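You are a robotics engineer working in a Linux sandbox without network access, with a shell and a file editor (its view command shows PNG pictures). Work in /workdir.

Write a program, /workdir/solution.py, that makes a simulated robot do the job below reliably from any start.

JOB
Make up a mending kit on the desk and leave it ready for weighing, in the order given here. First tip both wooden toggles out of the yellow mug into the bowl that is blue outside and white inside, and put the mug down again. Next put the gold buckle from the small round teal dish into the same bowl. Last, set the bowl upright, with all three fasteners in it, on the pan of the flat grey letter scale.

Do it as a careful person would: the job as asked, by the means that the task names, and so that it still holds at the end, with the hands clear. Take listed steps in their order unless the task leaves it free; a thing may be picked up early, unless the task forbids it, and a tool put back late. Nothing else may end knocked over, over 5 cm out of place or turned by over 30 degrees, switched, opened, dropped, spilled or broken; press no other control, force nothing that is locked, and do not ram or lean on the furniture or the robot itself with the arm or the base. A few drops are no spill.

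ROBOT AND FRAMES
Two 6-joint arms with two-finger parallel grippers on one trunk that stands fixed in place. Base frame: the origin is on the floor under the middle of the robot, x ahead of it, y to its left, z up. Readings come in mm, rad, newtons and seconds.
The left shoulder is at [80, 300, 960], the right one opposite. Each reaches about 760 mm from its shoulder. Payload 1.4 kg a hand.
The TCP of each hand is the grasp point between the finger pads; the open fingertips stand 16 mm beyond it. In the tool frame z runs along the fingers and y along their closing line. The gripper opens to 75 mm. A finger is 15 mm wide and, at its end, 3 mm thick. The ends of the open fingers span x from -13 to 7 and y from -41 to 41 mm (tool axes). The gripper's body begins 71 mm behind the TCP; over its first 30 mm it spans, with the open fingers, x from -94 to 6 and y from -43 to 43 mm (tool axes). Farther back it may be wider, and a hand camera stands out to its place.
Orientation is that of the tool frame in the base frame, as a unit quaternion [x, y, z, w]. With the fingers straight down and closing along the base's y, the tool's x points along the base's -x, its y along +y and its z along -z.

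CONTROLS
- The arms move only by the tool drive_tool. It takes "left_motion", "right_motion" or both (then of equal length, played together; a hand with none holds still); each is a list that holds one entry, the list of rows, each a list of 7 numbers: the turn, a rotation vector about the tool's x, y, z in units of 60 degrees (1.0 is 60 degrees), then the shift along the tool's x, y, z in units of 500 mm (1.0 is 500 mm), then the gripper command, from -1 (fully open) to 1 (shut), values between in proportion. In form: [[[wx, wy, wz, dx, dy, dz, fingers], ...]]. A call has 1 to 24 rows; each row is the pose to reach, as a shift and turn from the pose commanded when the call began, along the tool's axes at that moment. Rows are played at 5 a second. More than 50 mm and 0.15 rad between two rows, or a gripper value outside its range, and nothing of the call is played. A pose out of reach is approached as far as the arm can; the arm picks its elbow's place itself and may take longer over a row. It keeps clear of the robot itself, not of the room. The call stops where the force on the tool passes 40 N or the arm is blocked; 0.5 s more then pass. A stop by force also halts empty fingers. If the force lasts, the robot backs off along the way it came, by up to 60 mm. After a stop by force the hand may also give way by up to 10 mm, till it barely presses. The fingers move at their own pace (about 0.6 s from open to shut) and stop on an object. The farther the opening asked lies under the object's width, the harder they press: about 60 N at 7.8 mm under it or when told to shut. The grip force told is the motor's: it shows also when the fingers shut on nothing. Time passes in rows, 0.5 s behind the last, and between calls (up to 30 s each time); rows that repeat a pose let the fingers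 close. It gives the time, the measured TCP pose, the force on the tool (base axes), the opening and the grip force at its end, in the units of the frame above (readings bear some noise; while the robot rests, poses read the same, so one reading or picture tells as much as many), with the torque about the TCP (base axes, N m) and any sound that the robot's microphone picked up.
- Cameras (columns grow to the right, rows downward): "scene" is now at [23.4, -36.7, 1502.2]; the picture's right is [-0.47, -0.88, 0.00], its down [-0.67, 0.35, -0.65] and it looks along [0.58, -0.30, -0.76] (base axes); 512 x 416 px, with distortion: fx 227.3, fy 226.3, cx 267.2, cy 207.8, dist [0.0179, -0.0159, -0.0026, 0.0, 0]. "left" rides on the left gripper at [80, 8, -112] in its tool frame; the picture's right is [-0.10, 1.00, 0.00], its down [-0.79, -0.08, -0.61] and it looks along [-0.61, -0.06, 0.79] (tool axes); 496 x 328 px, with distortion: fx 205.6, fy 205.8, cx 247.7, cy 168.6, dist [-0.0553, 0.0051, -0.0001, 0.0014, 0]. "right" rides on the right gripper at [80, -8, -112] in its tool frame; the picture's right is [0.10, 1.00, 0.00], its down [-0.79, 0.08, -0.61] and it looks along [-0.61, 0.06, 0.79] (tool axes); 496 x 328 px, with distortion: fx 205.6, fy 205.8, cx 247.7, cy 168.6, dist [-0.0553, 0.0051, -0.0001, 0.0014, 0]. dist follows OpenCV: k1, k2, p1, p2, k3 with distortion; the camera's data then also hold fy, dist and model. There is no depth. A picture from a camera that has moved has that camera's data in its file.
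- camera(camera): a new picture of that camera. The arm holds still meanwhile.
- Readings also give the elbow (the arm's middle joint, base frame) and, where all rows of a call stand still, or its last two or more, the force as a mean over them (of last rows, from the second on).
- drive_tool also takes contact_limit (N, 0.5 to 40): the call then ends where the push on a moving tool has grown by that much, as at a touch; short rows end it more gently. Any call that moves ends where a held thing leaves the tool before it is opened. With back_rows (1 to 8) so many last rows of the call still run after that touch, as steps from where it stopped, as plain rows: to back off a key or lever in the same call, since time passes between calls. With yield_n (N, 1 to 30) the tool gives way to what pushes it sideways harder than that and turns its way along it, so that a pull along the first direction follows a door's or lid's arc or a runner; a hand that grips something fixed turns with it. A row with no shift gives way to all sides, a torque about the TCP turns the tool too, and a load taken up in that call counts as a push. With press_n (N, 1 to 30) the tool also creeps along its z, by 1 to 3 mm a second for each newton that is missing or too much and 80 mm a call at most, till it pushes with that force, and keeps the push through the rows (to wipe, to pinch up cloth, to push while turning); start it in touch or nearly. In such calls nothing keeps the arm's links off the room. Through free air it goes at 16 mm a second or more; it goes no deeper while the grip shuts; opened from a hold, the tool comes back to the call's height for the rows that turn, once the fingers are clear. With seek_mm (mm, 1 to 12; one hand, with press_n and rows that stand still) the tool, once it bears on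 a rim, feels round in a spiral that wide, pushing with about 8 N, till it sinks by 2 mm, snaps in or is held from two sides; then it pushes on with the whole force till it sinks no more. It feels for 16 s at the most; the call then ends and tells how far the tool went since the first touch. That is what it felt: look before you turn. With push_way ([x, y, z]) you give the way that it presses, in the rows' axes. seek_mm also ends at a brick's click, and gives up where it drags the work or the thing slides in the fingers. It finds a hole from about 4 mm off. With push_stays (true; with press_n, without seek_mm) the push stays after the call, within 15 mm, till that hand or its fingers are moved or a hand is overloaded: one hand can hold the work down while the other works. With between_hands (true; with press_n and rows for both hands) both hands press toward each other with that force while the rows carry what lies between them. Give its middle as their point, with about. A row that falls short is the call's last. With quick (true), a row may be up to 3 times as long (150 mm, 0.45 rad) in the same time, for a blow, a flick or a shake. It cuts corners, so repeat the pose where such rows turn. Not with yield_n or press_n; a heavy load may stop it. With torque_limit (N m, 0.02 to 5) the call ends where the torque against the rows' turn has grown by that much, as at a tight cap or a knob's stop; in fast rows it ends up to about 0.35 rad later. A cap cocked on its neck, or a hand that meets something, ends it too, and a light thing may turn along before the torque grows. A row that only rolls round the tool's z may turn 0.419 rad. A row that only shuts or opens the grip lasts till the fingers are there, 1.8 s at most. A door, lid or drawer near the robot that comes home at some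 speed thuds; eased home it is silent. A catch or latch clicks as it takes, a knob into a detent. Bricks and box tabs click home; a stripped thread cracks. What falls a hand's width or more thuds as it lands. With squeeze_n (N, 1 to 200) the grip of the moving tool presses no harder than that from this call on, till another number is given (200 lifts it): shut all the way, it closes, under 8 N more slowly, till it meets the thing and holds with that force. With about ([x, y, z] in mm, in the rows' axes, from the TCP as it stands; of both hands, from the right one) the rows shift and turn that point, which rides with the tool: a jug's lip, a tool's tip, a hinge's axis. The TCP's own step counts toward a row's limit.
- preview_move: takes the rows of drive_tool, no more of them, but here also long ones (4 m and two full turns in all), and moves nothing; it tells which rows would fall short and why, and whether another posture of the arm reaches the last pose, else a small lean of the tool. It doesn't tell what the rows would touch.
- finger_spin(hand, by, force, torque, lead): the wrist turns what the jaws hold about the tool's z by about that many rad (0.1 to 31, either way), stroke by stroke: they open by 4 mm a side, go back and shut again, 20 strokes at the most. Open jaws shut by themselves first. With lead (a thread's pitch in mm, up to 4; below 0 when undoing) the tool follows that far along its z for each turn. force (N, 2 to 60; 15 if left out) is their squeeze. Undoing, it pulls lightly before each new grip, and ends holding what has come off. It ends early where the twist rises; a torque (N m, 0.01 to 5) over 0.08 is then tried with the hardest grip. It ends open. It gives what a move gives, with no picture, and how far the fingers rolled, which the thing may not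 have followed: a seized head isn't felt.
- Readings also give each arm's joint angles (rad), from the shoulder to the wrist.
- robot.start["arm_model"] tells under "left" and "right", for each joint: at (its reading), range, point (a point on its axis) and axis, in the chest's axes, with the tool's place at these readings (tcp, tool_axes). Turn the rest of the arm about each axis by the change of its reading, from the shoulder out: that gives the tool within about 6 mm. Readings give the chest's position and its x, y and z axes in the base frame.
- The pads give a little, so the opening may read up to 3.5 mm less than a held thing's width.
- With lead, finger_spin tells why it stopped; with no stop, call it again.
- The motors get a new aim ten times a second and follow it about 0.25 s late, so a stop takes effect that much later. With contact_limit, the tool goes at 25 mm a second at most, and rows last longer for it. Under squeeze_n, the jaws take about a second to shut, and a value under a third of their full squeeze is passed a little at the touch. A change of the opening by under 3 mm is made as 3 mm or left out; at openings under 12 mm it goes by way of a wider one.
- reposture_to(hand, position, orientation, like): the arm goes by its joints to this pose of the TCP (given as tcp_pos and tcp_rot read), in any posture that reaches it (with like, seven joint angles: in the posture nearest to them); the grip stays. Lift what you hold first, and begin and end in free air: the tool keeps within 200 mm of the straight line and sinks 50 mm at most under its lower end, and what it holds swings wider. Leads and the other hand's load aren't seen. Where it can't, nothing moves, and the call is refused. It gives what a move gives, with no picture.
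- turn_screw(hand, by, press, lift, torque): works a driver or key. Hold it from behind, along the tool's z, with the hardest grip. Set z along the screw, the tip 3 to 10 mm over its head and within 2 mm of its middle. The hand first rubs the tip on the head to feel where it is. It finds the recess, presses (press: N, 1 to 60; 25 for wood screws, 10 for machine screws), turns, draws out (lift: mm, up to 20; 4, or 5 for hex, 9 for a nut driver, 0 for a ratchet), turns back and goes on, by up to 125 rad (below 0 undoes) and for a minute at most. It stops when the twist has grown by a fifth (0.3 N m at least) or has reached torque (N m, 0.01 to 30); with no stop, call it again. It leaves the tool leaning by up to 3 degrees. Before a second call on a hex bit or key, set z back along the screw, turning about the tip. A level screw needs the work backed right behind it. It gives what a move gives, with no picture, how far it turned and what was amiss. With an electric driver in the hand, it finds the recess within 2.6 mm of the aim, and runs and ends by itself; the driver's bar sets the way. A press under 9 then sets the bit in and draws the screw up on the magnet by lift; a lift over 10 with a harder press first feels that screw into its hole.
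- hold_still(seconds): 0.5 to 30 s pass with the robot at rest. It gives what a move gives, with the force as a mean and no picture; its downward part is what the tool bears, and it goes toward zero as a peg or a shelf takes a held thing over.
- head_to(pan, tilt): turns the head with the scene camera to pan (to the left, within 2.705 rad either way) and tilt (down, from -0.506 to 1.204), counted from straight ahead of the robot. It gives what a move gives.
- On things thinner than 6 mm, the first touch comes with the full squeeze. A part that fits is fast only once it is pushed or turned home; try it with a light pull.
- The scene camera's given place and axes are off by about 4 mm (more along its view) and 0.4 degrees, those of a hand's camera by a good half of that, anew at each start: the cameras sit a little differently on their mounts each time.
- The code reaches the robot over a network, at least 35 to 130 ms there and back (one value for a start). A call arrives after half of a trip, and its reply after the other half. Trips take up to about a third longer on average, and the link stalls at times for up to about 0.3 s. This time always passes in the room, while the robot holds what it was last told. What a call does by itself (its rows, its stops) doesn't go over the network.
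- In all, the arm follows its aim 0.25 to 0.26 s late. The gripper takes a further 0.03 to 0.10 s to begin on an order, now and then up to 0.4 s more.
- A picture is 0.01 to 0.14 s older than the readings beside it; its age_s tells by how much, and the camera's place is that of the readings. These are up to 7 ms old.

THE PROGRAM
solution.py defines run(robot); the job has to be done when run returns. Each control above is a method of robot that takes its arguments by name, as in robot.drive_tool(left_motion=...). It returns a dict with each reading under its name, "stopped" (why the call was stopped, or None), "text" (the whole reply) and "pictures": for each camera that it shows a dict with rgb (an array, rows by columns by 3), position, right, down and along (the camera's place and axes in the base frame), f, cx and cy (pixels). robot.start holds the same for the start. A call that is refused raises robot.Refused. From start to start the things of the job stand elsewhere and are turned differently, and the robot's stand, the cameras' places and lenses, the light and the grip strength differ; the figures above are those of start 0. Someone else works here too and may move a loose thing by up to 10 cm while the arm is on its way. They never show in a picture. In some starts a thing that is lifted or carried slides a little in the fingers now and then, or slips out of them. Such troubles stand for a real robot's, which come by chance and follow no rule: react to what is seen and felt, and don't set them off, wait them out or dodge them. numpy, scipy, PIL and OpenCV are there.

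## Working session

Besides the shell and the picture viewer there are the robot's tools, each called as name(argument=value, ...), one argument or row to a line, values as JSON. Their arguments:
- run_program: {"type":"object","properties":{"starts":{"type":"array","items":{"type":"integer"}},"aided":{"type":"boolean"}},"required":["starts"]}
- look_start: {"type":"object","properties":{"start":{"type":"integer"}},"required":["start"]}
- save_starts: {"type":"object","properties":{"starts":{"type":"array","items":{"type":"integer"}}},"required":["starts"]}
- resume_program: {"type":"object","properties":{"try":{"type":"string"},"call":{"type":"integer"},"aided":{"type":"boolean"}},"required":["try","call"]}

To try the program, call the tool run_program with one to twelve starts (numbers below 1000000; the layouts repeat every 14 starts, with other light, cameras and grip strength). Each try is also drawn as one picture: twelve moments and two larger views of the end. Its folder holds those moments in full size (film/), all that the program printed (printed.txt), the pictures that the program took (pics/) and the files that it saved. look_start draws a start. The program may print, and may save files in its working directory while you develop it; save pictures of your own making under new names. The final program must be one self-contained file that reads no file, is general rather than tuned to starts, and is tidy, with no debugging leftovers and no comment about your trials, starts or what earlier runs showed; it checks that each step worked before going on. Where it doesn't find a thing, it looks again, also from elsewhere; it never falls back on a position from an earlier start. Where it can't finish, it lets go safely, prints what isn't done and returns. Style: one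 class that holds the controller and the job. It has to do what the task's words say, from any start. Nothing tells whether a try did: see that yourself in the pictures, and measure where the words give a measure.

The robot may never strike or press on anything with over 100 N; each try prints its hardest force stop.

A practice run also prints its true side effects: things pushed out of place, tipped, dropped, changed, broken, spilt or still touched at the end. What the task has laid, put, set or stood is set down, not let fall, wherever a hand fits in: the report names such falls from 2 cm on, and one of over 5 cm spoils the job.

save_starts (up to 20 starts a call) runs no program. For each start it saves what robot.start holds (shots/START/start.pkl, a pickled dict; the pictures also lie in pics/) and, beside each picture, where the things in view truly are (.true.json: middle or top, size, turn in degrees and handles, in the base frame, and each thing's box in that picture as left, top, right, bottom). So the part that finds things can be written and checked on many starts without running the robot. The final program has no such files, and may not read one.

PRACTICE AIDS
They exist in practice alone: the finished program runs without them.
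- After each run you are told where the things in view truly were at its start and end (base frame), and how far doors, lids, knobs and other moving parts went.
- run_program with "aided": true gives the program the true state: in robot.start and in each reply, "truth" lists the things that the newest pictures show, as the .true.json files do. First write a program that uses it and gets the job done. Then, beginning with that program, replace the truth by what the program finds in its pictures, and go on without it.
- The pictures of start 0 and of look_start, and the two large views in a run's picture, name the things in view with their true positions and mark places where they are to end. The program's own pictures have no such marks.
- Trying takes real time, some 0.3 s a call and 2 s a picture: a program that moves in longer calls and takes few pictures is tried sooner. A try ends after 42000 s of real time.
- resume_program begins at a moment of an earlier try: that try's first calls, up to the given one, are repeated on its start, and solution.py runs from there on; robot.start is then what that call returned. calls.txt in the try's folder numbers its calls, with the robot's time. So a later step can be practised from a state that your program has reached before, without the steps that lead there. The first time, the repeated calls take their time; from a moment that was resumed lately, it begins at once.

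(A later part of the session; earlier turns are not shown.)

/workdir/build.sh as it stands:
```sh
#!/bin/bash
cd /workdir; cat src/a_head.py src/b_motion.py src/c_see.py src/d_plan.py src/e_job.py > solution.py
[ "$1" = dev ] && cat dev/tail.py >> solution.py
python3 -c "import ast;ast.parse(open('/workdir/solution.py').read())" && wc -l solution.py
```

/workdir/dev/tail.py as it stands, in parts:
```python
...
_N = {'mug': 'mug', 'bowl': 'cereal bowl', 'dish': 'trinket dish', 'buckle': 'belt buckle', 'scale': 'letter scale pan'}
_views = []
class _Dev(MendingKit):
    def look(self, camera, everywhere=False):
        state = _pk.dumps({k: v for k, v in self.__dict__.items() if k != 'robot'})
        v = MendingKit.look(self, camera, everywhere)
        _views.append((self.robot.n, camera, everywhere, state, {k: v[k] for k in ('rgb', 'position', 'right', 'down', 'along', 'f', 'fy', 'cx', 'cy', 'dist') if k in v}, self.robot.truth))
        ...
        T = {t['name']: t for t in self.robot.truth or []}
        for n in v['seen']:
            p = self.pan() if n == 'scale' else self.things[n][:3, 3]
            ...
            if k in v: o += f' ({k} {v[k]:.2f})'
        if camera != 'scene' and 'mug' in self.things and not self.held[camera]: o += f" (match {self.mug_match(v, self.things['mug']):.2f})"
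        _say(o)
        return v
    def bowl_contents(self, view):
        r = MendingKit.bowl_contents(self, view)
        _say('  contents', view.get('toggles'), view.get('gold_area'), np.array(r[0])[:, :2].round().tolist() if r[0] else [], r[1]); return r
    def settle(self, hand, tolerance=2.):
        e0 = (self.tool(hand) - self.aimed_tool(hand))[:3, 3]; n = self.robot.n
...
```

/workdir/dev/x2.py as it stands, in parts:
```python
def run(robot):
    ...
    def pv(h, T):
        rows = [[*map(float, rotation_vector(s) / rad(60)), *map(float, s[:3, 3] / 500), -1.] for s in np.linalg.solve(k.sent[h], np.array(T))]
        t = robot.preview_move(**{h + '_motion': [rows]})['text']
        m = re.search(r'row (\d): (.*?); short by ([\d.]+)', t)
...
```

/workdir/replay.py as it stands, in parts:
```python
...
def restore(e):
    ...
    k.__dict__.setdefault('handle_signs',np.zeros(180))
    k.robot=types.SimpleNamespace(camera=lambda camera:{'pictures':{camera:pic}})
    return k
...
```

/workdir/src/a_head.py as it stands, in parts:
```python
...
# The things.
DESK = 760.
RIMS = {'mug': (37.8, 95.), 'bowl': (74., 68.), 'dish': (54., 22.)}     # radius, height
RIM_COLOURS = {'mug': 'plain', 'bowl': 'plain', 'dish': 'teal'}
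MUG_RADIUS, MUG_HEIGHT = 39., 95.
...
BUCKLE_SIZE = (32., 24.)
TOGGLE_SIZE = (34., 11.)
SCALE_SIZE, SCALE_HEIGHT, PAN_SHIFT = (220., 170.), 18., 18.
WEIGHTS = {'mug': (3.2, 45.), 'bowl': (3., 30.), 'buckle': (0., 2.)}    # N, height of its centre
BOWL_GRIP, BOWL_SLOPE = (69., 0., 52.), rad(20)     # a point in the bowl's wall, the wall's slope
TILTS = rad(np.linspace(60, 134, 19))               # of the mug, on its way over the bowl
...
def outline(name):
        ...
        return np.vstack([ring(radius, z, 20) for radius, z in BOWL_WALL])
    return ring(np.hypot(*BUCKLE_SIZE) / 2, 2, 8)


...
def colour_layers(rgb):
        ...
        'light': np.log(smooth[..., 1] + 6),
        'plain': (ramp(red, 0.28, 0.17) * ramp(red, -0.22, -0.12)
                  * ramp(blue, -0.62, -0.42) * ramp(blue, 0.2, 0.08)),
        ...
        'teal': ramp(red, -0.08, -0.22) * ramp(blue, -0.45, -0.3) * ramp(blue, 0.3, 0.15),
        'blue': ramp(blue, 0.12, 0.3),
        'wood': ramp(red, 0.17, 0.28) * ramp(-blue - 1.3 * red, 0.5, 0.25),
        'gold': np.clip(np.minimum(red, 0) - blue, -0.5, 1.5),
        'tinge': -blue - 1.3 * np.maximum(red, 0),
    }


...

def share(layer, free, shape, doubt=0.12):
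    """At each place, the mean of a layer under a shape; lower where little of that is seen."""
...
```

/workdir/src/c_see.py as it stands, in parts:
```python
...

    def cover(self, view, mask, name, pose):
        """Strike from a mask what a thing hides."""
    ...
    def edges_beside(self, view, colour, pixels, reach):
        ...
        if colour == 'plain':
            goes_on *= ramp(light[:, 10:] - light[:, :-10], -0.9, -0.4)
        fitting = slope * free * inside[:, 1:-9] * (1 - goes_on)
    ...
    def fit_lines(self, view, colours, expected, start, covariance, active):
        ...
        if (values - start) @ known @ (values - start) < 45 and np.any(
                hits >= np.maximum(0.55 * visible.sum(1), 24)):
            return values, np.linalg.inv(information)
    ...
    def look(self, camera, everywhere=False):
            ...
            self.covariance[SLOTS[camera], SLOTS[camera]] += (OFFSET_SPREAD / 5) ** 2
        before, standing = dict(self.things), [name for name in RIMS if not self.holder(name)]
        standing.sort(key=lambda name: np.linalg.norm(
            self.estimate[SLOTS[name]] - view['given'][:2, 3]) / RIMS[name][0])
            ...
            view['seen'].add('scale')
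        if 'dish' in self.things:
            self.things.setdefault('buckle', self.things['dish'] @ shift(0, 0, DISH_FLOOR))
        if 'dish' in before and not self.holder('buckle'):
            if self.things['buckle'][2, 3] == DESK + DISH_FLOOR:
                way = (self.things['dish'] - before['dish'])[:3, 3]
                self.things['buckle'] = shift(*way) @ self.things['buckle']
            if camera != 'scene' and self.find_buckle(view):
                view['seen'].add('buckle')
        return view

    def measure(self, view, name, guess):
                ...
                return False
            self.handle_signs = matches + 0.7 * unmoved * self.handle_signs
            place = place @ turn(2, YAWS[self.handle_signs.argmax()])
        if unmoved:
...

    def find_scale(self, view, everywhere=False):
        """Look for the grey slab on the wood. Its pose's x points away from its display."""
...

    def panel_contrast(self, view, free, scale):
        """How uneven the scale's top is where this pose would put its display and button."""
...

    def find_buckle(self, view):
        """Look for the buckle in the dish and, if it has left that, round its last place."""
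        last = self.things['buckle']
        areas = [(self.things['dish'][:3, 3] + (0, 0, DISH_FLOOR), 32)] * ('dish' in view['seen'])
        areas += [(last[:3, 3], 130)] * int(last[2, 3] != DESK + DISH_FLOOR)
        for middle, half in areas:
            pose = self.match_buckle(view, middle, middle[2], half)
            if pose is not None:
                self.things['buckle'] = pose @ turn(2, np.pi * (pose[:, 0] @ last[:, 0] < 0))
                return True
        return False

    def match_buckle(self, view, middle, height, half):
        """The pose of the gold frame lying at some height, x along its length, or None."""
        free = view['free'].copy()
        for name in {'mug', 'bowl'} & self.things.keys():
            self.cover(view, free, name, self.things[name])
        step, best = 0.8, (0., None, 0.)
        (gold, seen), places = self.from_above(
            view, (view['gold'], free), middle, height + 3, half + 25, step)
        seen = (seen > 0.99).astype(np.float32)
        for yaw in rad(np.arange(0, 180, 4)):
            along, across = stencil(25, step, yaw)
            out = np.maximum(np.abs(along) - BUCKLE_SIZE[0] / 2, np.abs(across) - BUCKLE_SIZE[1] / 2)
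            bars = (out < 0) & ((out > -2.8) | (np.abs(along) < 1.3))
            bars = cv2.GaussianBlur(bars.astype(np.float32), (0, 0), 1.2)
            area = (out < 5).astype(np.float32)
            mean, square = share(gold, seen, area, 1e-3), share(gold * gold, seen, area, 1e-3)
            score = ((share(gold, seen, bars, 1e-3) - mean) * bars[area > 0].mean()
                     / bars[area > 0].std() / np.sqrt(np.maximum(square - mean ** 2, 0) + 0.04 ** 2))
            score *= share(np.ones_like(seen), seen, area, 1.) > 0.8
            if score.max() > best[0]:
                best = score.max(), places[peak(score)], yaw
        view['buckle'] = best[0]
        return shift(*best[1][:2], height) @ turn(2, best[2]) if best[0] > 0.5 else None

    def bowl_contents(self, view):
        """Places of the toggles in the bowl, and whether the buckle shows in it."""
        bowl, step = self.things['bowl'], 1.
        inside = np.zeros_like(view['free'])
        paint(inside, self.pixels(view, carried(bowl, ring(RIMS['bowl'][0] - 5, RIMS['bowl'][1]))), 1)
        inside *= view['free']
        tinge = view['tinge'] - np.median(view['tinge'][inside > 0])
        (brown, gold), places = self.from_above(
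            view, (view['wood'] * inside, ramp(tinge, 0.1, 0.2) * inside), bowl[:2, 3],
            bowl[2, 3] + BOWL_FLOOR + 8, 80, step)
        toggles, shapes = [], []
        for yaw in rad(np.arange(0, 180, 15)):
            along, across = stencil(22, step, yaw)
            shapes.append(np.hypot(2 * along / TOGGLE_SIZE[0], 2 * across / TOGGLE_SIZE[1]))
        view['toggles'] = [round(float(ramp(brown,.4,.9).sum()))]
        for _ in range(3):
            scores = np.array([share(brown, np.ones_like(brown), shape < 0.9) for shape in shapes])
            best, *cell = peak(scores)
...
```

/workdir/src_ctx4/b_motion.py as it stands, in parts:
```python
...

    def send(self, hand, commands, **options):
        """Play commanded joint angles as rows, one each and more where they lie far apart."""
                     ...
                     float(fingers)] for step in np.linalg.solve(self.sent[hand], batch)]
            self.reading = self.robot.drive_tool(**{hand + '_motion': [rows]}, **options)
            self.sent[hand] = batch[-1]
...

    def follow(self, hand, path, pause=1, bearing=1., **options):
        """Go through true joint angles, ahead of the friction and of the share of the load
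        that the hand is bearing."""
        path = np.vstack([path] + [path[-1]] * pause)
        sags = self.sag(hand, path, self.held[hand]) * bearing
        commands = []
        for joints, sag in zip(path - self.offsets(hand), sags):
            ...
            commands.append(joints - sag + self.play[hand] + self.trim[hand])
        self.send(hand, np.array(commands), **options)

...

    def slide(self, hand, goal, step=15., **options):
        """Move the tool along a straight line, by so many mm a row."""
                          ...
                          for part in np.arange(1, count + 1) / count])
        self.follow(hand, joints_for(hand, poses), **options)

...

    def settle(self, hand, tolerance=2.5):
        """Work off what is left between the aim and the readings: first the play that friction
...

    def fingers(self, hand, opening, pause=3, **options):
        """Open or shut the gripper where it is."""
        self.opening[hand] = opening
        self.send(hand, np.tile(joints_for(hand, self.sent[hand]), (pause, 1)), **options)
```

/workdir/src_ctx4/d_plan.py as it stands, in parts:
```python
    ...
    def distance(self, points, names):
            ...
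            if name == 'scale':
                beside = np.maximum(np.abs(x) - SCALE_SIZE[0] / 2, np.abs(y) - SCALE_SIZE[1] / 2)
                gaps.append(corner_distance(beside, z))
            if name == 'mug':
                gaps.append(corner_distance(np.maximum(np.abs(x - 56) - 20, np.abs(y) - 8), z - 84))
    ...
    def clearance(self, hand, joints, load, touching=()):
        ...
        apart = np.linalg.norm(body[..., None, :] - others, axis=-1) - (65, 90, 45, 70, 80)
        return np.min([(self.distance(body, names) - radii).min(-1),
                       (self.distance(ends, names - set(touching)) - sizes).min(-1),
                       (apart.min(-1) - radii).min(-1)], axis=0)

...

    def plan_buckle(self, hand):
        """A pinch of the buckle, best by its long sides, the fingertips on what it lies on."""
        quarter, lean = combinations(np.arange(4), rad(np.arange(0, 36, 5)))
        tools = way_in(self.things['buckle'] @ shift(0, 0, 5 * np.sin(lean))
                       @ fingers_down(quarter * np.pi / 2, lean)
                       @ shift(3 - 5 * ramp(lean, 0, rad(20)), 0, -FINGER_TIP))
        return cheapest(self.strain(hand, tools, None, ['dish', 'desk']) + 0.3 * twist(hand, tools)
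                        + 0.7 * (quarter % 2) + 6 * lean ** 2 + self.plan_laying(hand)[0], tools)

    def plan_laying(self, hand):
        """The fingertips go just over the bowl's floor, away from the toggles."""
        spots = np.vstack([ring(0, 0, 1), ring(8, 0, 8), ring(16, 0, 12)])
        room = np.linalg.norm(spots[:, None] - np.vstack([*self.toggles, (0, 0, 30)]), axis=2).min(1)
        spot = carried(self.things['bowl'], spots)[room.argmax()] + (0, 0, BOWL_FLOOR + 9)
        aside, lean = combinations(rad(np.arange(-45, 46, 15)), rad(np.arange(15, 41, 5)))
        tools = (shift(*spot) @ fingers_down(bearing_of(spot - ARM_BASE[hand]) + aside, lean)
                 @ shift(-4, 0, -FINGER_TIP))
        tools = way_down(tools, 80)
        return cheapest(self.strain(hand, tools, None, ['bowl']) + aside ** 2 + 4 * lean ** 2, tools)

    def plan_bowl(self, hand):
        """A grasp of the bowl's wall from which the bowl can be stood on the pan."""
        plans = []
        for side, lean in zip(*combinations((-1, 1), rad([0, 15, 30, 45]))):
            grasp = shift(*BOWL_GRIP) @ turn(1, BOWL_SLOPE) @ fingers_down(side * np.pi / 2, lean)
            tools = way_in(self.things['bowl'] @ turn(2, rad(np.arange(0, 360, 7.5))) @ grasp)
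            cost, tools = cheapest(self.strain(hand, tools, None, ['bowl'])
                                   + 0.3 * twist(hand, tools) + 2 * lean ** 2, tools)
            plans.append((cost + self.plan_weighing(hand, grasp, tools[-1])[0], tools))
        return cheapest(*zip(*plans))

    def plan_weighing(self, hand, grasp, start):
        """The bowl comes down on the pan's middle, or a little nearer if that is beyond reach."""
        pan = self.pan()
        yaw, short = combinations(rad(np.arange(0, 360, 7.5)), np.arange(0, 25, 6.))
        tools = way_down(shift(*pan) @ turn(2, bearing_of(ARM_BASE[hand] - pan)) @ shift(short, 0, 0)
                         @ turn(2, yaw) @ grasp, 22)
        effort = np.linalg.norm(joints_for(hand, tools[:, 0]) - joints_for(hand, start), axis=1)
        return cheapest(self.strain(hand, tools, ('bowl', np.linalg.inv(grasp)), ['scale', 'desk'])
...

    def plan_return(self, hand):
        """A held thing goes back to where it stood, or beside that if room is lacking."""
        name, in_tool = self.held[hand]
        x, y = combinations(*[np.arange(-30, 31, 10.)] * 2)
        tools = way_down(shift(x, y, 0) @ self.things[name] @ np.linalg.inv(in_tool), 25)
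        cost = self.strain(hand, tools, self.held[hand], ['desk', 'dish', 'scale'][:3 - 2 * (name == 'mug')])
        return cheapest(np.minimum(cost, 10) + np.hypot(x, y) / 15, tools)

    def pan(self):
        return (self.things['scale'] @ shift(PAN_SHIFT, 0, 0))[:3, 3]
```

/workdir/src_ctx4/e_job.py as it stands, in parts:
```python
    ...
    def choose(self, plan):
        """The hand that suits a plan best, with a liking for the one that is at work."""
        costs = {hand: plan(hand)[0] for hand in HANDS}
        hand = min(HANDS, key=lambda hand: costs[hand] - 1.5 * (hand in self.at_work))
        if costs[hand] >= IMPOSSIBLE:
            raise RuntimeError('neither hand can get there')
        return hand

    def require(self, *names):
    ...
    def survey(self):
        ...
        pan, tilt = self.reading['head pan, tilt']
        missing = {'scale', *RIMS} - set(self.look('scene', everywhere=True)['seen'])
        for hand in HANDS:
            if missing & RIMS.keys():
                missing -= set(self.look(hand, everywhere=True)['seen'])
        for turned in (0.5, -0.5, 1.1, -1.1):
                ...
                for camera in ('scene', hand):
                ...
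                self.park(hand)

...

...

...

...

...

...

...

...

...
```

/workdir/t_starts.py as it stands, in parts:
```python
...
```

View /workdir/v/a.png

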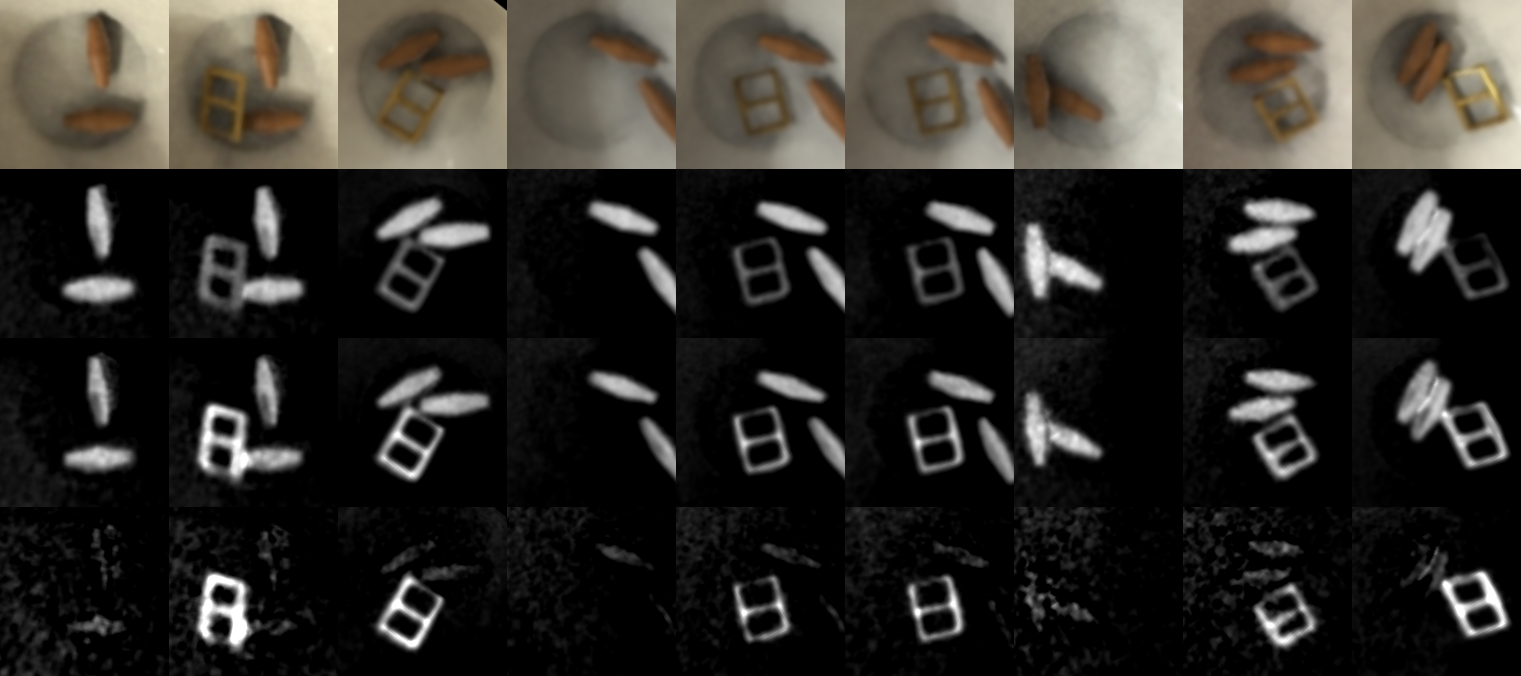

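```bash
cd /workdir && python3 - <<'E'
s=open('src/c_see.py').read()
a=s.index("    def bowl_contents(")
s=s[:a]+'''    def bowl_contents(self, view):
        """How many toggles show in the bowl, and whether the buckle does, by their colours."""
        bowl, (radius, height) = self.things['bowl'], RIMS['bowl']
        inside = np.zeros_like(view['free'])
        paint(inside, self.pixels(view, carried(bowl, ring(radius - 5, height))), 1)
        (red, blue, inside), places = self.from_above(
            view, (view['red'], view['blue'], inside * view['free']), bowl[:2, 3],
            bowl[2, 3] + BOWL_FLOOR + 8, 60, 1)
        inside = (inside > 0.99) & (np.linalg.norm(places[..., :2] - bowl[:2, 3], axis=-1) < 60)
        if not inside.any():
            return 0, False
        red, blue = (layer[inside] - np.median(layer[inside]) for layer in (red, blue))
        golden = (-blue - 1.2 * red > 0.09) & (blue < -0.18)
        brown = (red > max(0.55 * red.max(), 0.12)) & ~golden
        view['areas'] = int(brown.sum()), int(golden.sum())
        return round(brown.sum() / TOGGLE_AREA), golden.sum() > 0.2 * BUCKLE_AREA
'''
s=s.replace("goes_on *= ramp(light[:, 10:] - light[:, :-10], -0.9, -0.4)","goes_on *= ramp(light[:, 10:] - light[:, :-10], -0.6, -0.15)")
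s=s.replace("hits >= np.maximum(0.55 * visible.sum(1), 24)","hits >= np.maximum(0.7 * visible.sum(1), 24)")
open('src/c_see.py','w').write(s)
h=open('src/a_head.py').read()
h=h.replace("TOGGLE_SIZE = (34., 11.)\n","TOGGLE_AREA, BUCKLE_AREA = 240., 250.               # as they show from above, in square mm\n")
h=h.replace("        'blue': ramp(blue, 0.12, 0.3),\n","").replace("        'tinge': -blue - 1.3 * np.maximum(red, 0),\n","")
h=h.replace("        'plain': (ramp","        'red': red,\n        'blue': blue,\n        'plain': (ramp")
open('src/a_head.py','w').write(h)
E
cat > t_area.py <<'E'
from t_seq import *
R=[]
f=MendingKit.fit_lines
def g(s,view,c,*a):
    view.pop('fit',None);r=f(s,view,c,*a)
    if 'fit' in view:
        h,v,m=view['fit'];i=np.argmax((h>=24)*h/np.maximum(v,1));R.append((h[i]/max(v[i],1),h[i],m,r is not None))
    return r
MendingKit.fit_lines=g
for d in sorted(glob.glob('runs/*/views.pkl')):
    run=d.split('/')[1]
    if run<sys.argv[1] or run[:3] in('016','017'): continue
    o=run
    for e,k,v in seq(run):
        if e[1]!='scene' and 'bowl' in v['seen'] and k.slope(v,k.things['bowl'][:3,3]+(0,0,68))>rad(44) and not k.held[e[1]]:
            k.bowl_contents(v);o+=f" | {e[0]} {v['areas']}"
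    print(o)
R=np.array(R);R=R[R[:,1]>=24];print(np.histogram(R[:,0],[0,.4,.5,.6,.7,.8,.9,2])[0],np.sort(R[R[:,0]>.7,2])[-8:])
E
python3 t_area.py 010; python3 t_starts.py | cut -d'|' -f1,3,4
```

```text
010_start4 | 36 (540, 0) | 58 (485, 528) | 88 (589, 492)
0  | l bowl(-0,0) buckle(-2,3) dish(-2,4) mug(-2,2)+4 | r mug(-1,2)+4
1  | l bowl(8,-4) buckle(4,-2) dish(4,-1) mug(10,-6)+4 | r bowl(7,-5)
2  | l bowl(-8,5) buckle(-11,5) dish(-11,6) mug(-5,10)+4 | r bowl(-8,4)
3  | l bowl(-5,6) dish(-11,8) | r bowl(-5,5)
4  | l bowl(10,-3) buckle(7,-3) dish(8,-3) | r mug(9,-1)+5
5  | l bowl(4,-0) buckle(1,2) dish(1,2) mug(3,1)-70 | r bowl(2,-1)
6  | l bowl(-1,-1) buckle(1,1) dish(1,2) | r bowl(-0,-0)
7  | l bowl(-3,4) buckle(-6,4) dish(-6,5) mug(-0,7)+5 | r bowl(-3,1)
8  | l | r bowl(1,2)
9  | l mug(-0,4)+4 | r bowl(5,4)
10  | l bowl(6,-4) buckle(5,-1) dish(5,-1) | r bowl(6,-2)
11  | l bowl(7,-0) buckle(4,1) dish(4,2) mug(9,2)+53 | r bowl(4,-1)
12  | l bowl(11,2) buckle(9,5) dish(9,6) mug(12,4)+4 | r bowl(9,2)
13  | l bowl(-6,3) buckle(-4,5) dish(-6,4) | r bowl(-7,3) mug(-5,5)-1
14  | l bowl(5,2) buckle(3,5) dish(4,5) mug(4,4)+6 | r mug(4,4)+6
15  | l bowl(10,-4) buckle(7,-1) dish(7,-1) mug(14,-4)+4 | r bowl(9,-5)
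16  | l bowl(-7,0) buckle(-11,2) dish(-11,3) mug(-4,3)+4 | r bowl(-7,-0)
17  | l bowl(-8,1) dish(-13,2) | r bowl(-7,2)
18  | l bowl(9,-3) buckle(6,-2) dish(6,-3) | r mug(9,-1)+3
19  | l bowl(3,1) buckle(1,2) dish(-0,3) mug(2,1)-70 | r bowl(0,3) dish(-1,1)Traceback (most recent call last):
  File "/workdir/t_area.py", line 16, in <module>
    k.bowl_contents(v);o+=f" | {e[0]} {v['areas']}"
                                       ~^^^^^^^^^
KeyError: 'areas'
```

```bash
cd /workdir && sed -i "s/{v\['areas'\]}/{v.get('areas')}/" t_area.py && python3 - <<'E'
s=open('src/c_see.py').read()
s=s.replace("""            self.handle_signs = matches + 0.7 * unmoved * self.handle_signs
""","""            trust = 1. if 'plain' in lines else 0.1
            self.handle_signs = trust * matches + (1 - 0.3 * trust) * unmoved * self.handle_signs
""")
s=s.replace("""        if 'dish' in self.things:
            self.things.setdefault('buckle', self.things['dish'] @ shift(0, 0, DISH_FLOOR))
        if 'dish' in before and not self.holder('buckle'):
            if self.things['buckle'][2, 3] == DESK + DISH_FLOOR:
                way = (self.things['dish'] - before['dish'])[:3, 3]
                self.things['buckle'] = shift(*way) @ self.things['buckle']
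            if camera != 'scene' and self.find_buckle(view):
                view['seen'].add('buckle')
        return view
""","""        if 'dish' in self.things and self.buckle_in_dish is not None:
            self.things['buckle'] = self.things['dish'] @ self.buckle_in_dish
        return view

    def shows(self, view, name):
        if name == 'buckle':
            return view['name'] != 'scene' and self.find_buckle(view)
        return name in view['seen']

    def hides(self, view, name):
        \"\"\"Whether the robot and its load hide most of a thing's place.\"\"\"
        around = carried(self.things[name], ring(*RIMS.get(name, (90., 0.))))
        return sample(view['free'], self.pixels(view, around)[None]).mean() < 0.55
""")
s=s.replace("        before, standing = dict(self.things), [name for name in RIMS if not self.holder(name)]\n","        standing = [name for name in RIMS if not self.holder(name)]\n")
a=s.index("    def find_buckle(");b=s.index("    def bowl_contents(")
s=s[:a]+'''    def find_buckle(self, view):
        """Look for the buckle in the dish and, failing that, round its last place."""
        last, dish = self.things['buckle'], self.things['dish']
        areas = [(dish[:3, 3] + (0, 0, DISH_FLOOR), 32)] * ('dish' in view['seen'])
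        for middle, half in areas + [((*last[:2, 3], self.ground(last)), 130)]:
            pose = self.match_buckle(view, middle, half)
            if pose is not None:
                pose = self.things['buckle'] = pose @ turn(2, np.pi * (pose[:, 0] @ last[:, 0] < 0))
                in_dish = middle[2] == dish[2, 3] + DISH_FLOOR
                self.buckle_in_dish = np.linalg.solve(dish, pose) if in_dish else None
                return True
        return False

    def ground(self, pose):
        """The height of the desk or the scale under a pose."""
        over_scale = 'scale' in self.things and np.all(
            np.abs(np.linalg.solve(self.things['scale'], pose)[:2, 3]) < np.array(SCALE_SIZE) / 2)
        return DESK + SCALE_HEIGHT * over_scale

    def match_buckle(self, view, middle, half):
        """The pose of the gold frame lying level with a point, x along its length, or None."""
        free, foot, yaws = self.beside_vessels(view), middle[2], rad(np.arange(0, 180, 9))
        for step in (1.3, 0.7):
            (gold, seen), places = self.from_above(
                view, (view['gold'], free), middle, foot + 3, half + 25, step)
            seen, scores = (seen > 0.99).astype(np.float32), []
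            for yaw in yaws:
                along, across = stencil(25, step, yaw)
                out = beyond(BUCKLE_SIZE, along, across)
                bars, area = (out < 0) & ((out > -2.8) | (np.abs(along) < 1.3)), out < 5
                bars = cv2.GaussianBlur(bars.astype(np.float32), (0, 0), 1 / step)
                mean, square = (share(gold ** power, seen, area, 1e-3) for power in (1, 2))
                spread = np.sqrt(np.maximum(square - mean ** 2, 0) + 0.04 ** 2)
                score = (share(gold, seen, bars, 1e-3) - mean) / spread
                score *= share(seen, np.ones_like(seen), area) > 0.7
                scores.append((score.max() * bars[area].mean() / bars[area].std(),
                               places[peak(score)], yaw))
            likeness, middle, yaw = max(scores, key=lambda entry: entry[0])
            half, yaws = 4, yaw + rad(np.arange(-8, 9, 2))
        view['buckle'] = likeness
        return shift(*middle[:2], foot) @ turn(2, yaw) if likeness > 0.5 else None

'''+s[b:]
a=s.index("    def find_scale(");b=s.index("    def panel_contrast(")
s=s[:a]+'''    def beside_vessels(self, view):
        """The pixels that the robot, the mug and the bowl leave free."""
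        free = view['free'].copy()
        for name in ('mug', 'bowl'):
            if name in self.things and not self.holder(name):
                self.cover(view, free, name, self.things[name])
        return free

    def find_scale(self, view, everywhere):
        """Look for the grey slab on the wood. Its pose's x points away from its display."""
        free, known = self.beside_vessels(view), self.things.get('scale')
        (middle, reach), yaws = self.search_area('scale', everywhere), rad(np.arange(0, 180, 10))
        for step in (8., 3.):
            (grey, wood, seen), places = self.from_above(
                view, (view['plain'], view['wood'], free), middle, DESK + SCALE_HEIGHT * 0.7,
                reach + 160, step)
            scores = []
            for yaw in yaws:
                out = beyond(SCALE_SIZE, *stencil(170, step, yaw))
                score = (share(grey, seen, (out < 0) & (out > -22))
                         * share(wood, seen, (out > 4) & (out < 26)))
                score[np.linalg.norm(places[..., :2] - middle[:2], axis=-1) > reach] = 0
                scores.append((score.max(), places[peak(score)], yaw))
            likeness, middle, yaw = max(scores, key=lambda entry: entry[0])
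            reach, yaws = 20, yaw + rad(np.arange(-8, 9, 2))
        view['scale'] = likeness
        unmoved = known is not None and np.linalg.norm(known[:2, 3] - middle[:2]) < 20
        if likeness < (0.58 if unmoved else 0.7):
            return False
        scale = shift(*middle[:2], DESK + SCALE_HEIGHT) @ turn(2, yaw)
        evidence = [self.panel_contrast(view, free, scale @ turn(2, way)) for way in (0, np.pi)]
        if known is not None:
            evidence[int(known[:3, 0] @ scale[:3, 0] < 0)] += 0.08
        self.things['scale'] = scale @ turn(2, np.pi * np.argmax(evidence))
        return True

'''+s[b:]
open('src/c_see.py','w').write(s)
h=open('src/a_head.py').read()
h=h.replace('''def share(layer''','''def beyond(size, along, across):
    """How far points lie outside of a rectangle round the origin."""
    return np.maximum(np.abs(along) - size[0] / 2, np.abs(across) - size[1] / 2)


def share(layer''')
h=h.replace("        self.handle_signs =","        self.buckle_in_dish = shift(0, 0, DISH_FLOOR)       # None while it lies elsewhere\n        self.handle_signs =")
h=h.replace("np.clip(np.minimum(red, 0) - blue, -0.5, 1.5)","np.clip(-blue - np.maximum(1.3 * red, -0.7 * red), -0.5, 1.)")
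h=h.replace("(69., 0., 52.), rad(20)","(69., 0., 52.), rad(12)")
open('src/a_head.py','w').write(h)
r=open('replay.py').read()
r=r.replace("    k.robot=types","    k.__dict__.setdefault('buckle_in_dish',shift(0,0,4))\n    k.robot=types")
open('replay.py','w').write(r)
E
cat > t_buck.py <<'E'
from t_seq import *
for d in sorted(glob.glob('runs/*/views.pkl')):
    run=d.split('/')[1]
    if run<sys.argv[1] or run[:3] in('016','017'): continue
    o=run
    for e,k,v in seq(run):
        if e[1]!='scene' and 'dish' in v['seen'] and not k.held[e[1]]:
            t0=time.process_time();r=k.find_buckle(v);v['seen']=['buckle'];o+=f" | {e[0]} {v['buckle']:.2f}"+(errs(k,v,e[5]) if r else '');t=time.process_time()-t0
    print(o,'%.1fs'%t)
E
python3 t_area.py 010; python3 t_buck.py 010
```

```text
010_start4 | 36 (540, 0) | 58 (485, 528) | 88 (589, 492)
010_start6 | 4 None | 33 (522, 0) | 56 (543, 356)
010_start8 | 4 (0, 0) | 33 (547, 0) | 58 (602, 214) | 60 (596, 253) | 62 (580, 466)
012_start112 | 27 (514, 0) | 50 (524, 161) | 52 (519, 190) | 54 (516, 210) | 59 (570, 331)
012_start113 | 4 (0, 0) | 30 (536, 0) | 32 (481, 2) | 56 (504, 350)
012_start114 | 29 (489, 0) | 58 (525, 266)
012_start117 | 36 (574, 0) | 60 (579, 374)
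012_start121 | 4 (0, 0) | 36 (540, 0) | 60 (531, 410) | 74 (564, 412) | 101 (573, 425) | 116 (570, 438) | 131 (568, 428)
[  0   0   5  11  18  70 205] [4.67 4.86 5.3  5.45 5.55 6.72 7.15 8.16]
010_start4 | 39 0.75 buckle(8,-5) | 42 0.84 buckle(9,-5) 0.2s
010_start6 | 33 0.34 | 35 0.73 buckle(2,-1) | 37 0.84 buckle(-0,-1) | 61 0.42 | 64 0.32 0.9s
010_start8 | 33 0.80 buckle(9,6) | 35 0.76 buckle(10,4) | 37 0.86 buckle(10,2) | 58 0.34 | 60 0.35 | 64 0.34 | 66 0.33 0.8s
012_start112 | 27 0.82 buckle(5,7) | 29 0.77 buckle(4,5) | 31 0.85 buckle(3,3) | 50 0.30 | 52 0.33 | 56 0.35 | 59 0.33 0.8s
012_start113 | 30 0.78 buckle(-7,5) | 32 0.35 | 39 0.86 buckle(-4,3) | 56 0.34 0.9s
012_start114 | 29 0.71 buckle(-11,0) | 31 0.75 buckle(-13,-1) | 37 0.81 buckle(-13,-2) | 58 0.33 | 60 0.35 0.9s
012_start117 | 36 0.80 buckle(-1,5) | 38 0.74 buckle(-3,4) | 40 0.85 buckle(-4,3) | 60 0.32 | 62 0.34 0.9s
012_start121 | 36 0.77 buckle(4,4) | 38 0.76 buckle(5,1) | 41 0.86 buckle(5,-2) | 60 0.31 | 74 0.34 | 101 0.33 | 116 0.34 | 131 0.33 0.9s
```

```bash
cd /workdir && python3 - <<'E'
h=open('src/a_head.py').read()
h=h.replace("TOGGLE_AREA, BUCKLE_AREA = 240., 250. ","TOGGLE_AREA, BUCKLE_AREA = 260., 300. ")
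open('src/a_head.py','w').write(h)
s=open('src/d_plan.py').read()
s=s.replace("""                beside = np.maximum(np.abs(x) - SCALE_SIZE[0] / 2, np.abs(y) - SCALE_SIZE[1] / 2)
                gaps.append(corner_distance(beside, z))
""","""                gaps.append(corner_distance(beyond(SCALE_SIZE, x, y), z))
""")
s=s.replace("""        return np.min([(self.distance(body, names) - radii).min(-1),
""","""        return np.min([(self.distance(body, names) - radii).min(-1),
                       (body[..., 2] - DESK - LITTER - radii).min(-1),
""")
a=s.index("    def plan_buckle(");b=s.index("    def plan_bowl(")
s=s[:a]+'''    def plan_buckle(self, hand):
        """A pinch of the buckle, best by its long sides, the fingertips on what it lies on."""
        quarter, lean = combinations(np.arange(4), rad(np.arange(0, 36, 5)))
        tools = way_in(self.things['buckle'] @ shift(0, 0, 5 * np.sin(lean))
                       @ fingers_down(quarter * np.pi / 2, lean)
                       @ shift(3 - 5 * ramp(lean, 0, rad(20)), 0, -FINGER_TIP))
        return cheapest(self.strain(hand, tools, None, ['dish', 'desk', 'scale'])
                        + 0.3 * twist(hand, tools) + 0.7 * (quarter % 2) + 12 * lean ** 2
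                        + self.plan_laying(hand)[0], tools)

    def plan_upending(self, hand):
        """The pinched buckle is turned on end, low and near its place, so that its weight
        pulls it along the fingertips and not off them."""
        here, bowl = self.held_pose(hand)[:3, 3], self.things['bowl'][:3, 3]
        aside, lean, rise, part = combinations(rad(np.arange(-90, 91, 15)), rad([35, 45, 55, 65]),
                                               (20., 35., 50., 70.), (0, 0.15, 0.3))
        spots = here + (bowl - here) * (1, 1, 0) * part[:, None]
        tools = (shift(0, 0, rise) @ shift(*spots.T)
                 @ fingers_down(bearing_of(spots - ARM_BASE[hand]) + aside, lean)
                 @ shift(0, 0, -FINGER_TIP))[:, None]
        effort = np.abs(joints_for(hand, tools[:, 0]) - self.joints(hand)).max(1)
        return cheapest(self.strain(hand, tools, self.held[hand]) + effort + 4 * np.cos(lean)
                        + rise / 50 + part + 0.2 * twist(hand, tools), tools)

    def plan_laying(self, hand):
        """The buckle comes over the bowl on end, and the hand straightens up as it goes in."""
        bowl = self.things['bowl'][:3, 3]
        aside, first, last, height = (choice[:, None] for choice in combinations(
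            rad(np.arange(-90, 91, 15)), rad([42, 52, 62, 72]), rad([24, 33, 42]), (104., 120.)))
        heights = np.array([0, 0.5, 1]) * (BOWL_FLOOR + 14 - height) + height
        tools = (shift(*bowl) @ turn(2, bearing_of(bowl - ARM_BASE[hand]) + aside)
                 @ shift(np.array([-15, 5, 8]), 0, heights)
                 @ fingers_down(0, np.array([0, 0.4, 1]) * (last - first) + first)
                 @ shift(0, 0, -FINGER_TIP))
        liking = 4 * np.cos(first) + 2 * np.cos(last) + 0.3 * aside ** 2 + height / 50
        return cheapest(self.strain(hand, tools, None, ['bowl', 'desk']) + liking[:, 0], tools)

'''+s[b:]
a=s.index("    def plan_return(");b=s.index("    def pan(")
s=s[:a]+'''    def plan_return(self, hand):
        """A held thing goes back to where it stood; a little beside that, or not quite level,
        if room is lacking."""
        name, in_tool = self.held[hand]
        x, y, cant = combinations(*[np.arange(-30, 31, 10.)] * 2, rad(np.arange(-20, 21, 5)))
        tools = shift(x, y, 0) @ self.things[name] @ np.linalg.inv(in_tool) @ turn(1, cant)
        lowest = carried(tools @ in_tool, outline(name))[..., 2].min(1)
        tools = way_down(shift(0, 0, self.things[name][2, 3] - lowest) @ tools, 25)
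        under = ['desk', 'scale'] + ['dish'] * (name == 'buckle')
        cost = self.strain(hand, tools, self.held[hand], under)
        return cheapest(np.minimum(cost, 10) + np.hypot(x, y) / 12 + (cant / rad(10)) ** 2, tools)

'''+s[b:]
open('src/d_plan.py','w').write(s)
h=open('src/a_head.py').read()
h=h.replace("DESK = 760.\n","DESK = 760.\nLITTER = 20.                                        # room for small things that lie about\n")
h=h.replace("return ring(np.hypot(*BUCKLE_SIZE) / 2, 2, 8)","return ring(np.hypot(*BUCKLE_SIZE) / 2, 0, 8)")
open('src/a_head.py','w').write(h)

s=open('src/e_job.py').read()
s=s.replace('''        costs = {hand: plan(hand)[0] for hand in HANDS}
        hand = min(HANDS, key=lambda hand: costs[hand] - 1.5 * (hand in self.at_work))
        if costs[hand] >= IMPOSSIBLE:
            raise RuntimeError('neither hand can get there')
        return hand
''','''        return min(HANDS, key=lambda hand: plan(hand)[0] - 1.5 * (hand in self.at_work))
''')
s=s.replace("set(self.look('scene', everywhere=True)['seen'])","self.look('scene', everywhere=True)['seen']").replace("set(self.look(hand, everywhere=True)['seen'])","self.look(hand, everywhere=True)['seen']").replace("set(self.look(camera, everywhere=True)['seen'])","self.look(camera, everywhere=True)['seen']")
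a=s.index("    def inspect(");b=s.index("    def let_go(")
s=s[:a]+'''    def inspect(self, name, hand=None, slope=rad(42), side=0.):
        """A hand camera's view of a thing from close by, following it if it has been moved."""
        for further in (0, 0, 0.7, -0.7):
            point = self.things[name][:3, 3] + (0, 0, 0.6 * RIMS.get(name, (0, 0))[1])

            def plan(hand):
                return self.plan_view(hand, point, slope, side + further)

            looker = hand if hand and plan(hand)[0] < IMPOSSIBLE else self.choose(plan)
            cost, tools = plan(looker)
            if cost >= IMPOSSIBLE:
                break
            self.opening[looker] = FULL_OPENING
            self.travel(looker, tools[0])
            view = self.look(looker)
            if not self.shows(view, name):
                self.look('scene')
            elif np.linalg.norm(self.things[name][:2, 3] - point[:2]) < 45:
                return view
        raise RuntimeError(f'the {name} does not show from close by')

    def sighted(self, hand, name):
        """Look for a thing and correct its place. One that a load is to go to may be hidden
        under that load, as long as it shows nowhere else."""
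        if self.held[hand]:
            view = self.look('scene')
            return (self.shows(view, name) or self.hides(view, name)
                    or self.shows(self.look(hand), name))
        return any(self.shows(self.look(camera), name) for camera in (hand, 'scene'))

    def close_in(self, hand, name, plan):
        """Go to a plan's first pose, till the thing is seen to lie as planned. Gives its poses."""
        for _ in range(4):
            cost, tools = plan(hand)
            if cost >= IMPOSSIBLE:
                raise RuntimeError(f'the {hand} hand cannot get at the {name}')
            planned_for, load = self.things[name], self.held[hand]
            self.travel(hand, tools[0])
            self.settle(hand)
            if not self.sighted(hand, name):
                raise RuntimeError(f'the {name} is lost from sight')
            corrected = self.things[name] @ np.linalg.inv(planned_for) @ tools
            if self.holder('mug'):
                self.gauge_mug(hand)
                corrected = corrected @ load[1] @ np.linalg.inv(self.held[hand][1])
            change = np.linalg.solve(tools[-1], corrected[-1])
            if np.linalg.norm(change[:3, 3]) < 12 and np.linalg.norm(rotation_vector(change)) < 0.1:
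                self.slide(hand, corrected[0])
                return corrected
        raise RuntimeError(f'the {name} does not stay in its place')

    def pick_up(self, name, plan):
        """Grasp a thing with the hand that suits the plan and lift it a little. Gives the hand."""
        hand = self.choose(plan)
        tool = plan(hand)[1][-1]
        side = bearing_of(tool[:, 2] - tool[:, 0]) - bearing_of(tool[:3, 3] - ARM_BASE[hand])
        self.inspect(name, hand, side=np.clip(wrapped(side) / 2, -0.5, 0.5))
        if self.choose(plan) != hand:
            hand = other_than(hand)
            self.inspect(name, hand)
        self.opening[hand] = FULL_OPENING
        tool = self.reach_in(hand, name, self.close_in(hand, name, plan)[-1])
        self.fingers(hand, 0)
        self.held[hand] = name, np.linalg.solve(tool, self.things[name])
        self.check_hold(hand)
        self.slide(hand, shift(0, 0, 25) @ tool, step=6)
        self.settle(hand, 7)
        self.check_hold(hand)
        return hand

    def reach_in(self, hand, name, tool):
        """Bring the open fingers round a thing. Gives the pose of the grasp, corrected."""
        self.fingers(hand, WORK_OPENING, pause=2)
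        self.slide(hand, shift(0, 0, 7 * (name == 'buckle')) @ tool, step=8)
        self.settle(hand)
        if name == 'buckle':
            self.touch_down(hand)
            return shift(0, 0, (self.tool(hand) - tool)[2, 3]) @ tool
        grasp = np.linalg.solve(self.things[name], tool)
        if name == 'mug' and self.shows(self.look(hand), name):
            if np.linalg.norm((self.things[name] @ grasp - tool)[:3, 3]) > 14:
                raise RuntimeError('the mug is not between the fingers')
            tool = self.things[name] @ grasp
            self.slide(hand, tool)
            self.settle(hand)
        return tool

    def holds(self, hand):
        least, most = GRIP_WIDTHS[self.held[hand][0]]
        return least < self.width(hand) < most

    def check_hold(self, hand):
        if not self.holds(hand):
            raise RuntimeError(f'the {hand} hand has no hold of the {self.held[hand][0]}')

    def set_down(self, hand, tool):
        """Lower a held thing till it stands, let it take its own weight, let go and back off."""
        self.slide(hand, shift(0, 0, -4) @ tool, step=5)
        self.check_hold(hand)
        name, place = self.held[hand][0], self.held_pose(hand)
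        self.held[hand], self.trim[hand] = None, np.zeros(6)
        self.follow(hand, [self.joints(hand)])
        if name in RIMS:
            place[2, 3] = self.ground(place)
            self.note_place(name, place, 6.)
        self.withdraw(hand)

    def withdraw(self, hand, opening=WORK_OPENING):
        """Open the fingers, gently at first, and draw them back."""
        self.fingers(hand, min(self.width(hand) + 10, opening))
        self.fingers(hand, opening, pause=2)
        self.slide(hand, way_in(self.aimed_tool(hand))[0], step=10)

    def put_back(self, hand):
        if self.holder('mug'):
            self.gauge_mug(hand)
        above, tool = self.plan_return(hand)[1]
        self.travel(hand, above)
        self.settle(hand, 4)
        self.set_down(hand, tool)

'''+s[b:]
s=s.replace('''                self.fingers(hand, WORK_OPENING)
                self.slide(hand, way_in(self.aimed_tool(hand))[0], step=10)
            self.park(hand)
''','''                self.withdraw(hand, max(self.opening[hand], WORK_OPENING))
            self.park(hand)
''')
s=s.replace('''        over_scale = 'scale' in self.things and np.all(
            np.abs(np.linalg.solve(self.things['scale'], pose)[:2, 3]) < np.array(SCALE_SIZE) / 2)
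        pose[2, 3] = DESK + SCALE_HEIGHT * over_scale
        if name == 'buckle':
            self.things[name] = shift(*pose[:3, 3])
''','''        pose[2, 3] = self.ground(pose)
        if name == 'buckle':
            self.things[name], self.buckle_in_dish = shift(*pose[:3, 3]), None
''')
s=s.replace('''        grasp = np.linalg.inv(self.held[hand][1])
        tools = self.close_in(hand, 'bowl', lambda hand: self.plan_tipping(hand, grasp))
''','''        planned = self.grasp(hand)
        self.gauge_mug(hand)
        if np.linalg.solve(planned, self.grasp(hand))[2, 3] < -9:
            raise RuntimeError('the mug sits too near the fingertips')
        tools = self.close_in(hand, 'bowl', lambda hand: self.plan_tipping(hand, self.grasp(hand)))
''')
s=s.replace('''        self.set_down(hand, self.close_in(hand, 'bowl', self.plan_laying))
''','''        cost, tools = self.plan_upending(hand)
        if cost < IMPOSSIBLE:
            self.travel(hand, tools[0])
        for tool in self.close_in(hand, 'bowl', self.plan_laying)[1:]:
            self.slide(hand, tool, step=20, pause=0)
        self.check_hold(hand)
        self.held[hand] = None
        self.withdraw(hand, self.width(hand) + 14)
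''')
s=s.replace('''        self.set_down(hand, self.close_in(hand, 'scale', lambda hand: self.plan_weighing(
            hand, np.linalg.inv(self.held[hand][1]), self.tool(hand))))
''','''        tools = self.close_in(
            hand, 'scale', lambda hand: self.plan_weighing(hand, self.grasp(hand), self.tool(hand)))
        self.set_down(hand, tools[-1])
''')
s=s.replace('''        """Whether the bowl holds both toggles and, if asked, the buckle; seen from up to three sides."""''','''        """Whether the buckle, or else both toggles, show in the bowl from one of three sides."""''')
s=s.replace('''            self.toggles, gold = self.bowl_contents(view)
            if gold if buckle else len(self.toggles) >= 2:''','''            toggles, gold = self.bowl_contents(view)
            if gold if buckle else toggles >= 2:''')
open('src/e_job.py','w').write(s)
s=open('src/c_see.py').read()
s=s.replace('''    def cover(self''','''    def grasp(self, hand):
        """The tool's pose in the frame of the thing that it holds."""
        return np.linalg.inv(self.held[hand][1])

    def cover(self''')
open('src/c_see.py','w').write(s)
s=open('src/b_motion.py').read()
s=s.replace("pause=1, bearing=1., **options):\n        \"\"\"Go through true joint angles, ahead of the friction and of the share of the load\n        that the hand is bearing.\"\"\"","pause=1):\n        \"\"\"Go through true joint angles, commanding ahead of the friction and the load.\"\"\"")
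s=s.replace(" * bearing\n","\n").replace("self.send(hand, np.array(commands), **options)","self.send(hand, np.array(commands))")
s=s.replace("step=15., **options)","step=15., pause=1)").replace("joints_for(hand, poses), **options)","joints_for(hand, poses), pause)")
s=s.replace("pause=3, **options)","pause=3)").replace("(pause, 1)), **options)","(pause, 1)))").replace("commands, **options)","commands)").replace(": [rows]}, **options)",": [rows]})")
open('src/b_motion.py','w').write(s)
s=open('t_mock.py').read()
s=s.replace("seen=['mug','bowl','dish','scale','buckle'])","seen={'mug','bowl','dish','scale','buckle'})\n    def find_buckle(s,v): return True\n    def gauge_mug(s,h): pass\n    def plan_upending(s,h):\n        c,t=MendingKit.plan_upending(s,h);c2,t2=s.plan_laying(h);L=lambda t:np.degrees(np.arccos(-t[...,2,2])).round();s.o+=f' (grasp {L(s.tool(h))} up {c:.0f} {L(t)} z{t[0,2,3]-760:.0f} lay {L(t2)})';return c,t")
s=s.replace("return [np.array([10.,0,0]),np.array([0,12.,0])],True","return 2,True")
open('t_mock.py','w').write(s)
s=open('dev/tail.py').read()
s=s.replace("""        if camera != 'scene' and 'mug' in self.things and not self.held[camera]: o += f" (match {self.mug_match(v, self.things['mug']):.2f})"\n""","")
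s=s.replace("""        _say('  contents', view.get('toggles'), view.get('gold_area'), np.array(r[0])[:, :2].round().tolist() if r[0] else [], r[1]); return r
""","""        _say('  contents', view.get('areas'), r); return r
    def find_buckle(self, view):
        r = MendingKit.find_buckle(self, view); _say('  buckle', r, '%.2f' % view['buckle'], self.things['buckle'][:3, 3].round()); return r
    def take_view(self, name):
        self._v = v = MendingKit.take_view(self, name); return v
    def gauge_mug(self, hand):
        state = self._state(); a = self.grasp(hand); MendingKit.gauge_mug(self, hand); v = self._v
        _views.append((self.robot.n, hand, 'gauge', state, {k: v[k] for k in _KEYS if k in v}, self.robot.truth))
        d = np.linalg.solve(a, self.grasp(hand)); T = {t['name']: t for t in self.robot.truth or []}
        _say(f'#{self.robot.n} GAUGE', d[:3, 3].round(), np.degrees(rotation_vector(d)).round(), 'tcp in mug', self.grasp(hand)[:3, 3].round(), v.get('fit'), 'tilt %.0f true %s' % (np.degrees(np.arccos(min(self.held_pose(hand)[2, 2], 1))), T.get('mug', {}).get('tilt')))
    def _state(self): return _pk.dumps({k: v for k, v in self.__dict__.items() if k not in ('robot', '_v')})
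""")
s=s.replace("state = _pk.dumps({k: v for k, v in self.__dict__.items() if k != 'robot'})\n        v = MendingKit.look","state = self._state()\n        v = MendingKit.look")
s=s.replace("_views = []","_views = []; _KEYS = ('rgb', 'position', 'right', 'down', 'along', 'f', 'fy', 'cx', 'cy', 'dist')")
s=s.replace("for n in v['seen']:","for n in sorted(v['seen']):").replace("tolerance=2.)","tolerance=2.5)")
open('dev/tail.py','w').write(s)
s=open('t_seq.py').read()
s=s.replace("        k=restore(e)\n","        if e[2]=='gauge': continue\n        k=restore(e)\n")
open('t_seq.py','w').write(s)
E
python3 t_mock.py 2>&1 | grep -v "kit stands"
```

```text
Trouble: the right hand feels nothing under its fingers
0  [22,25] [28,23] mug:right [14,20,z114] [14,20,z107] [20,23] [22,20] [40,19] [42,23] [33,21] [26,13] bowl:right [14,14,z37] [52,11] 86 445 0.9s
Trouble: the left hand feels nothing under its fingers
1  [22,18] [24,18] mug:right [12,21,z126] [12,21,z123] [20,16] [34,15] [39,15] [40,16] [30,16] [27,20] bowl:left [14,5,z37] [41,10] 94 488 0.9s
Trouble: the right hand feels nothing under its fingers
2  [22,21] [24,21] mug:right [10,22,z126] [12,22,z125] [20,19] [22,19] [30,11] [41,19] [34,19] [26,15] bowl:right [13,4,z37] [37,10] 92 465 0.9s
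Trouble: the left hand feels nothing under its fingers
3  [21,27] [25,14] mug:right [15,-0,z122] [18,-0,z128] [18,11] [36,11] [40,7] [44,11] [34,11] [27,25] bowl:right [13,1,z37] [38,8] 91 475 0.9s
Trouble: the left hand feels nothing under its fingers
4  [22,6] [23,8] mug:left [13,15,z114] [17,15,z112] [26,19] [25,8] [41,8] [39,8] [33,19] [26,15] bowl:left [16,9,z38] [25,8] 85 468 1.4s
Trouble: the right hand feels nothing under its fingers
5  [22,16] [25,16] mug:right [15,20,z114] [13,20,z106] [22,18] [23,18] [40,9] [40,18] [34,18] [26,16] bowl:right [13,4,z37] [37,9] 82 426 0.8s
Trouble: the left hand feels nothing under its fingers
6  [50,7] [25,7] mug:left [16,8,z111] [12,8,z105] [21,10] [22,10] [40,11] [29,10] [19,10] [26,24] bowl:right [16,1,z56] [33,10] 89 457 0.8s
Trouble: the right hand feels nothing under its fingers
7  [59,8] [35,8] mug:right [16,11,z110] [12,11,z100] [21,11] [22,11] [37,12] [29,13] [33,13] [27,21] bowl:left [13,6,z36] [41,11] 93 455 0.8s
Trouble: the right hand feels nothing under its fingers
8  [22,19] [24,19] mug:right [13,13,z112] [13,13,z106] [18,16] [26,16] [39,6] [41,16] [34,16] [26,18] bowl:right [13,5,z76] [41,10] 85 440 0.8s
Trouble: the right hand feels nothing under its fingers
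9  [21,7] [23,7] mug:right [16,11,z115] [12,11,z105] [19,12] [22,12] [40,10] [29,12] [31,12] [27,13] bowl:left [14,6,z56] [41,11] 92 468 0.8s
Trouble: the left hand feels nothing under its fingers
10  [25,22] [27,5] mug:right [10,8,z121] [15,10,z126] [17,8] [21,13] [41,16] [18,13] [34,13] [25,12] bowl:right [15,8,z40] [40,8] 89 482 1.1s
Trouble: the right hand feels nothing under its fingers
11  [22,20] [27,20] mug:right [15,22,z114] [13,22,z107] [18,20] [23,20] [40,14] [40,20] [33,20] [26,15] bowl:right [13,8,z36] [41,12] 85 423 0.8s
Trouble: the right hand feels nothing under its fingers
12  [59,8] [35,8] mug:right [16,12,z113] [12,12,z110] [16,6] [23,6] [31,7] [29,6] [30,6] [27,14] bowl:left [13,4,z36] [41,10] 92 465 0.7s
Trouble: the left hand feels nothing under its fingers
13  [45,13] [29,13] mug:left [16,13,z109] [12,13,z100] [18,9] [21,9] [34,12] [42,9] [18,9] [27,17] bowl:right [14,13,z52] [43,9] 88 464 0.9s
```

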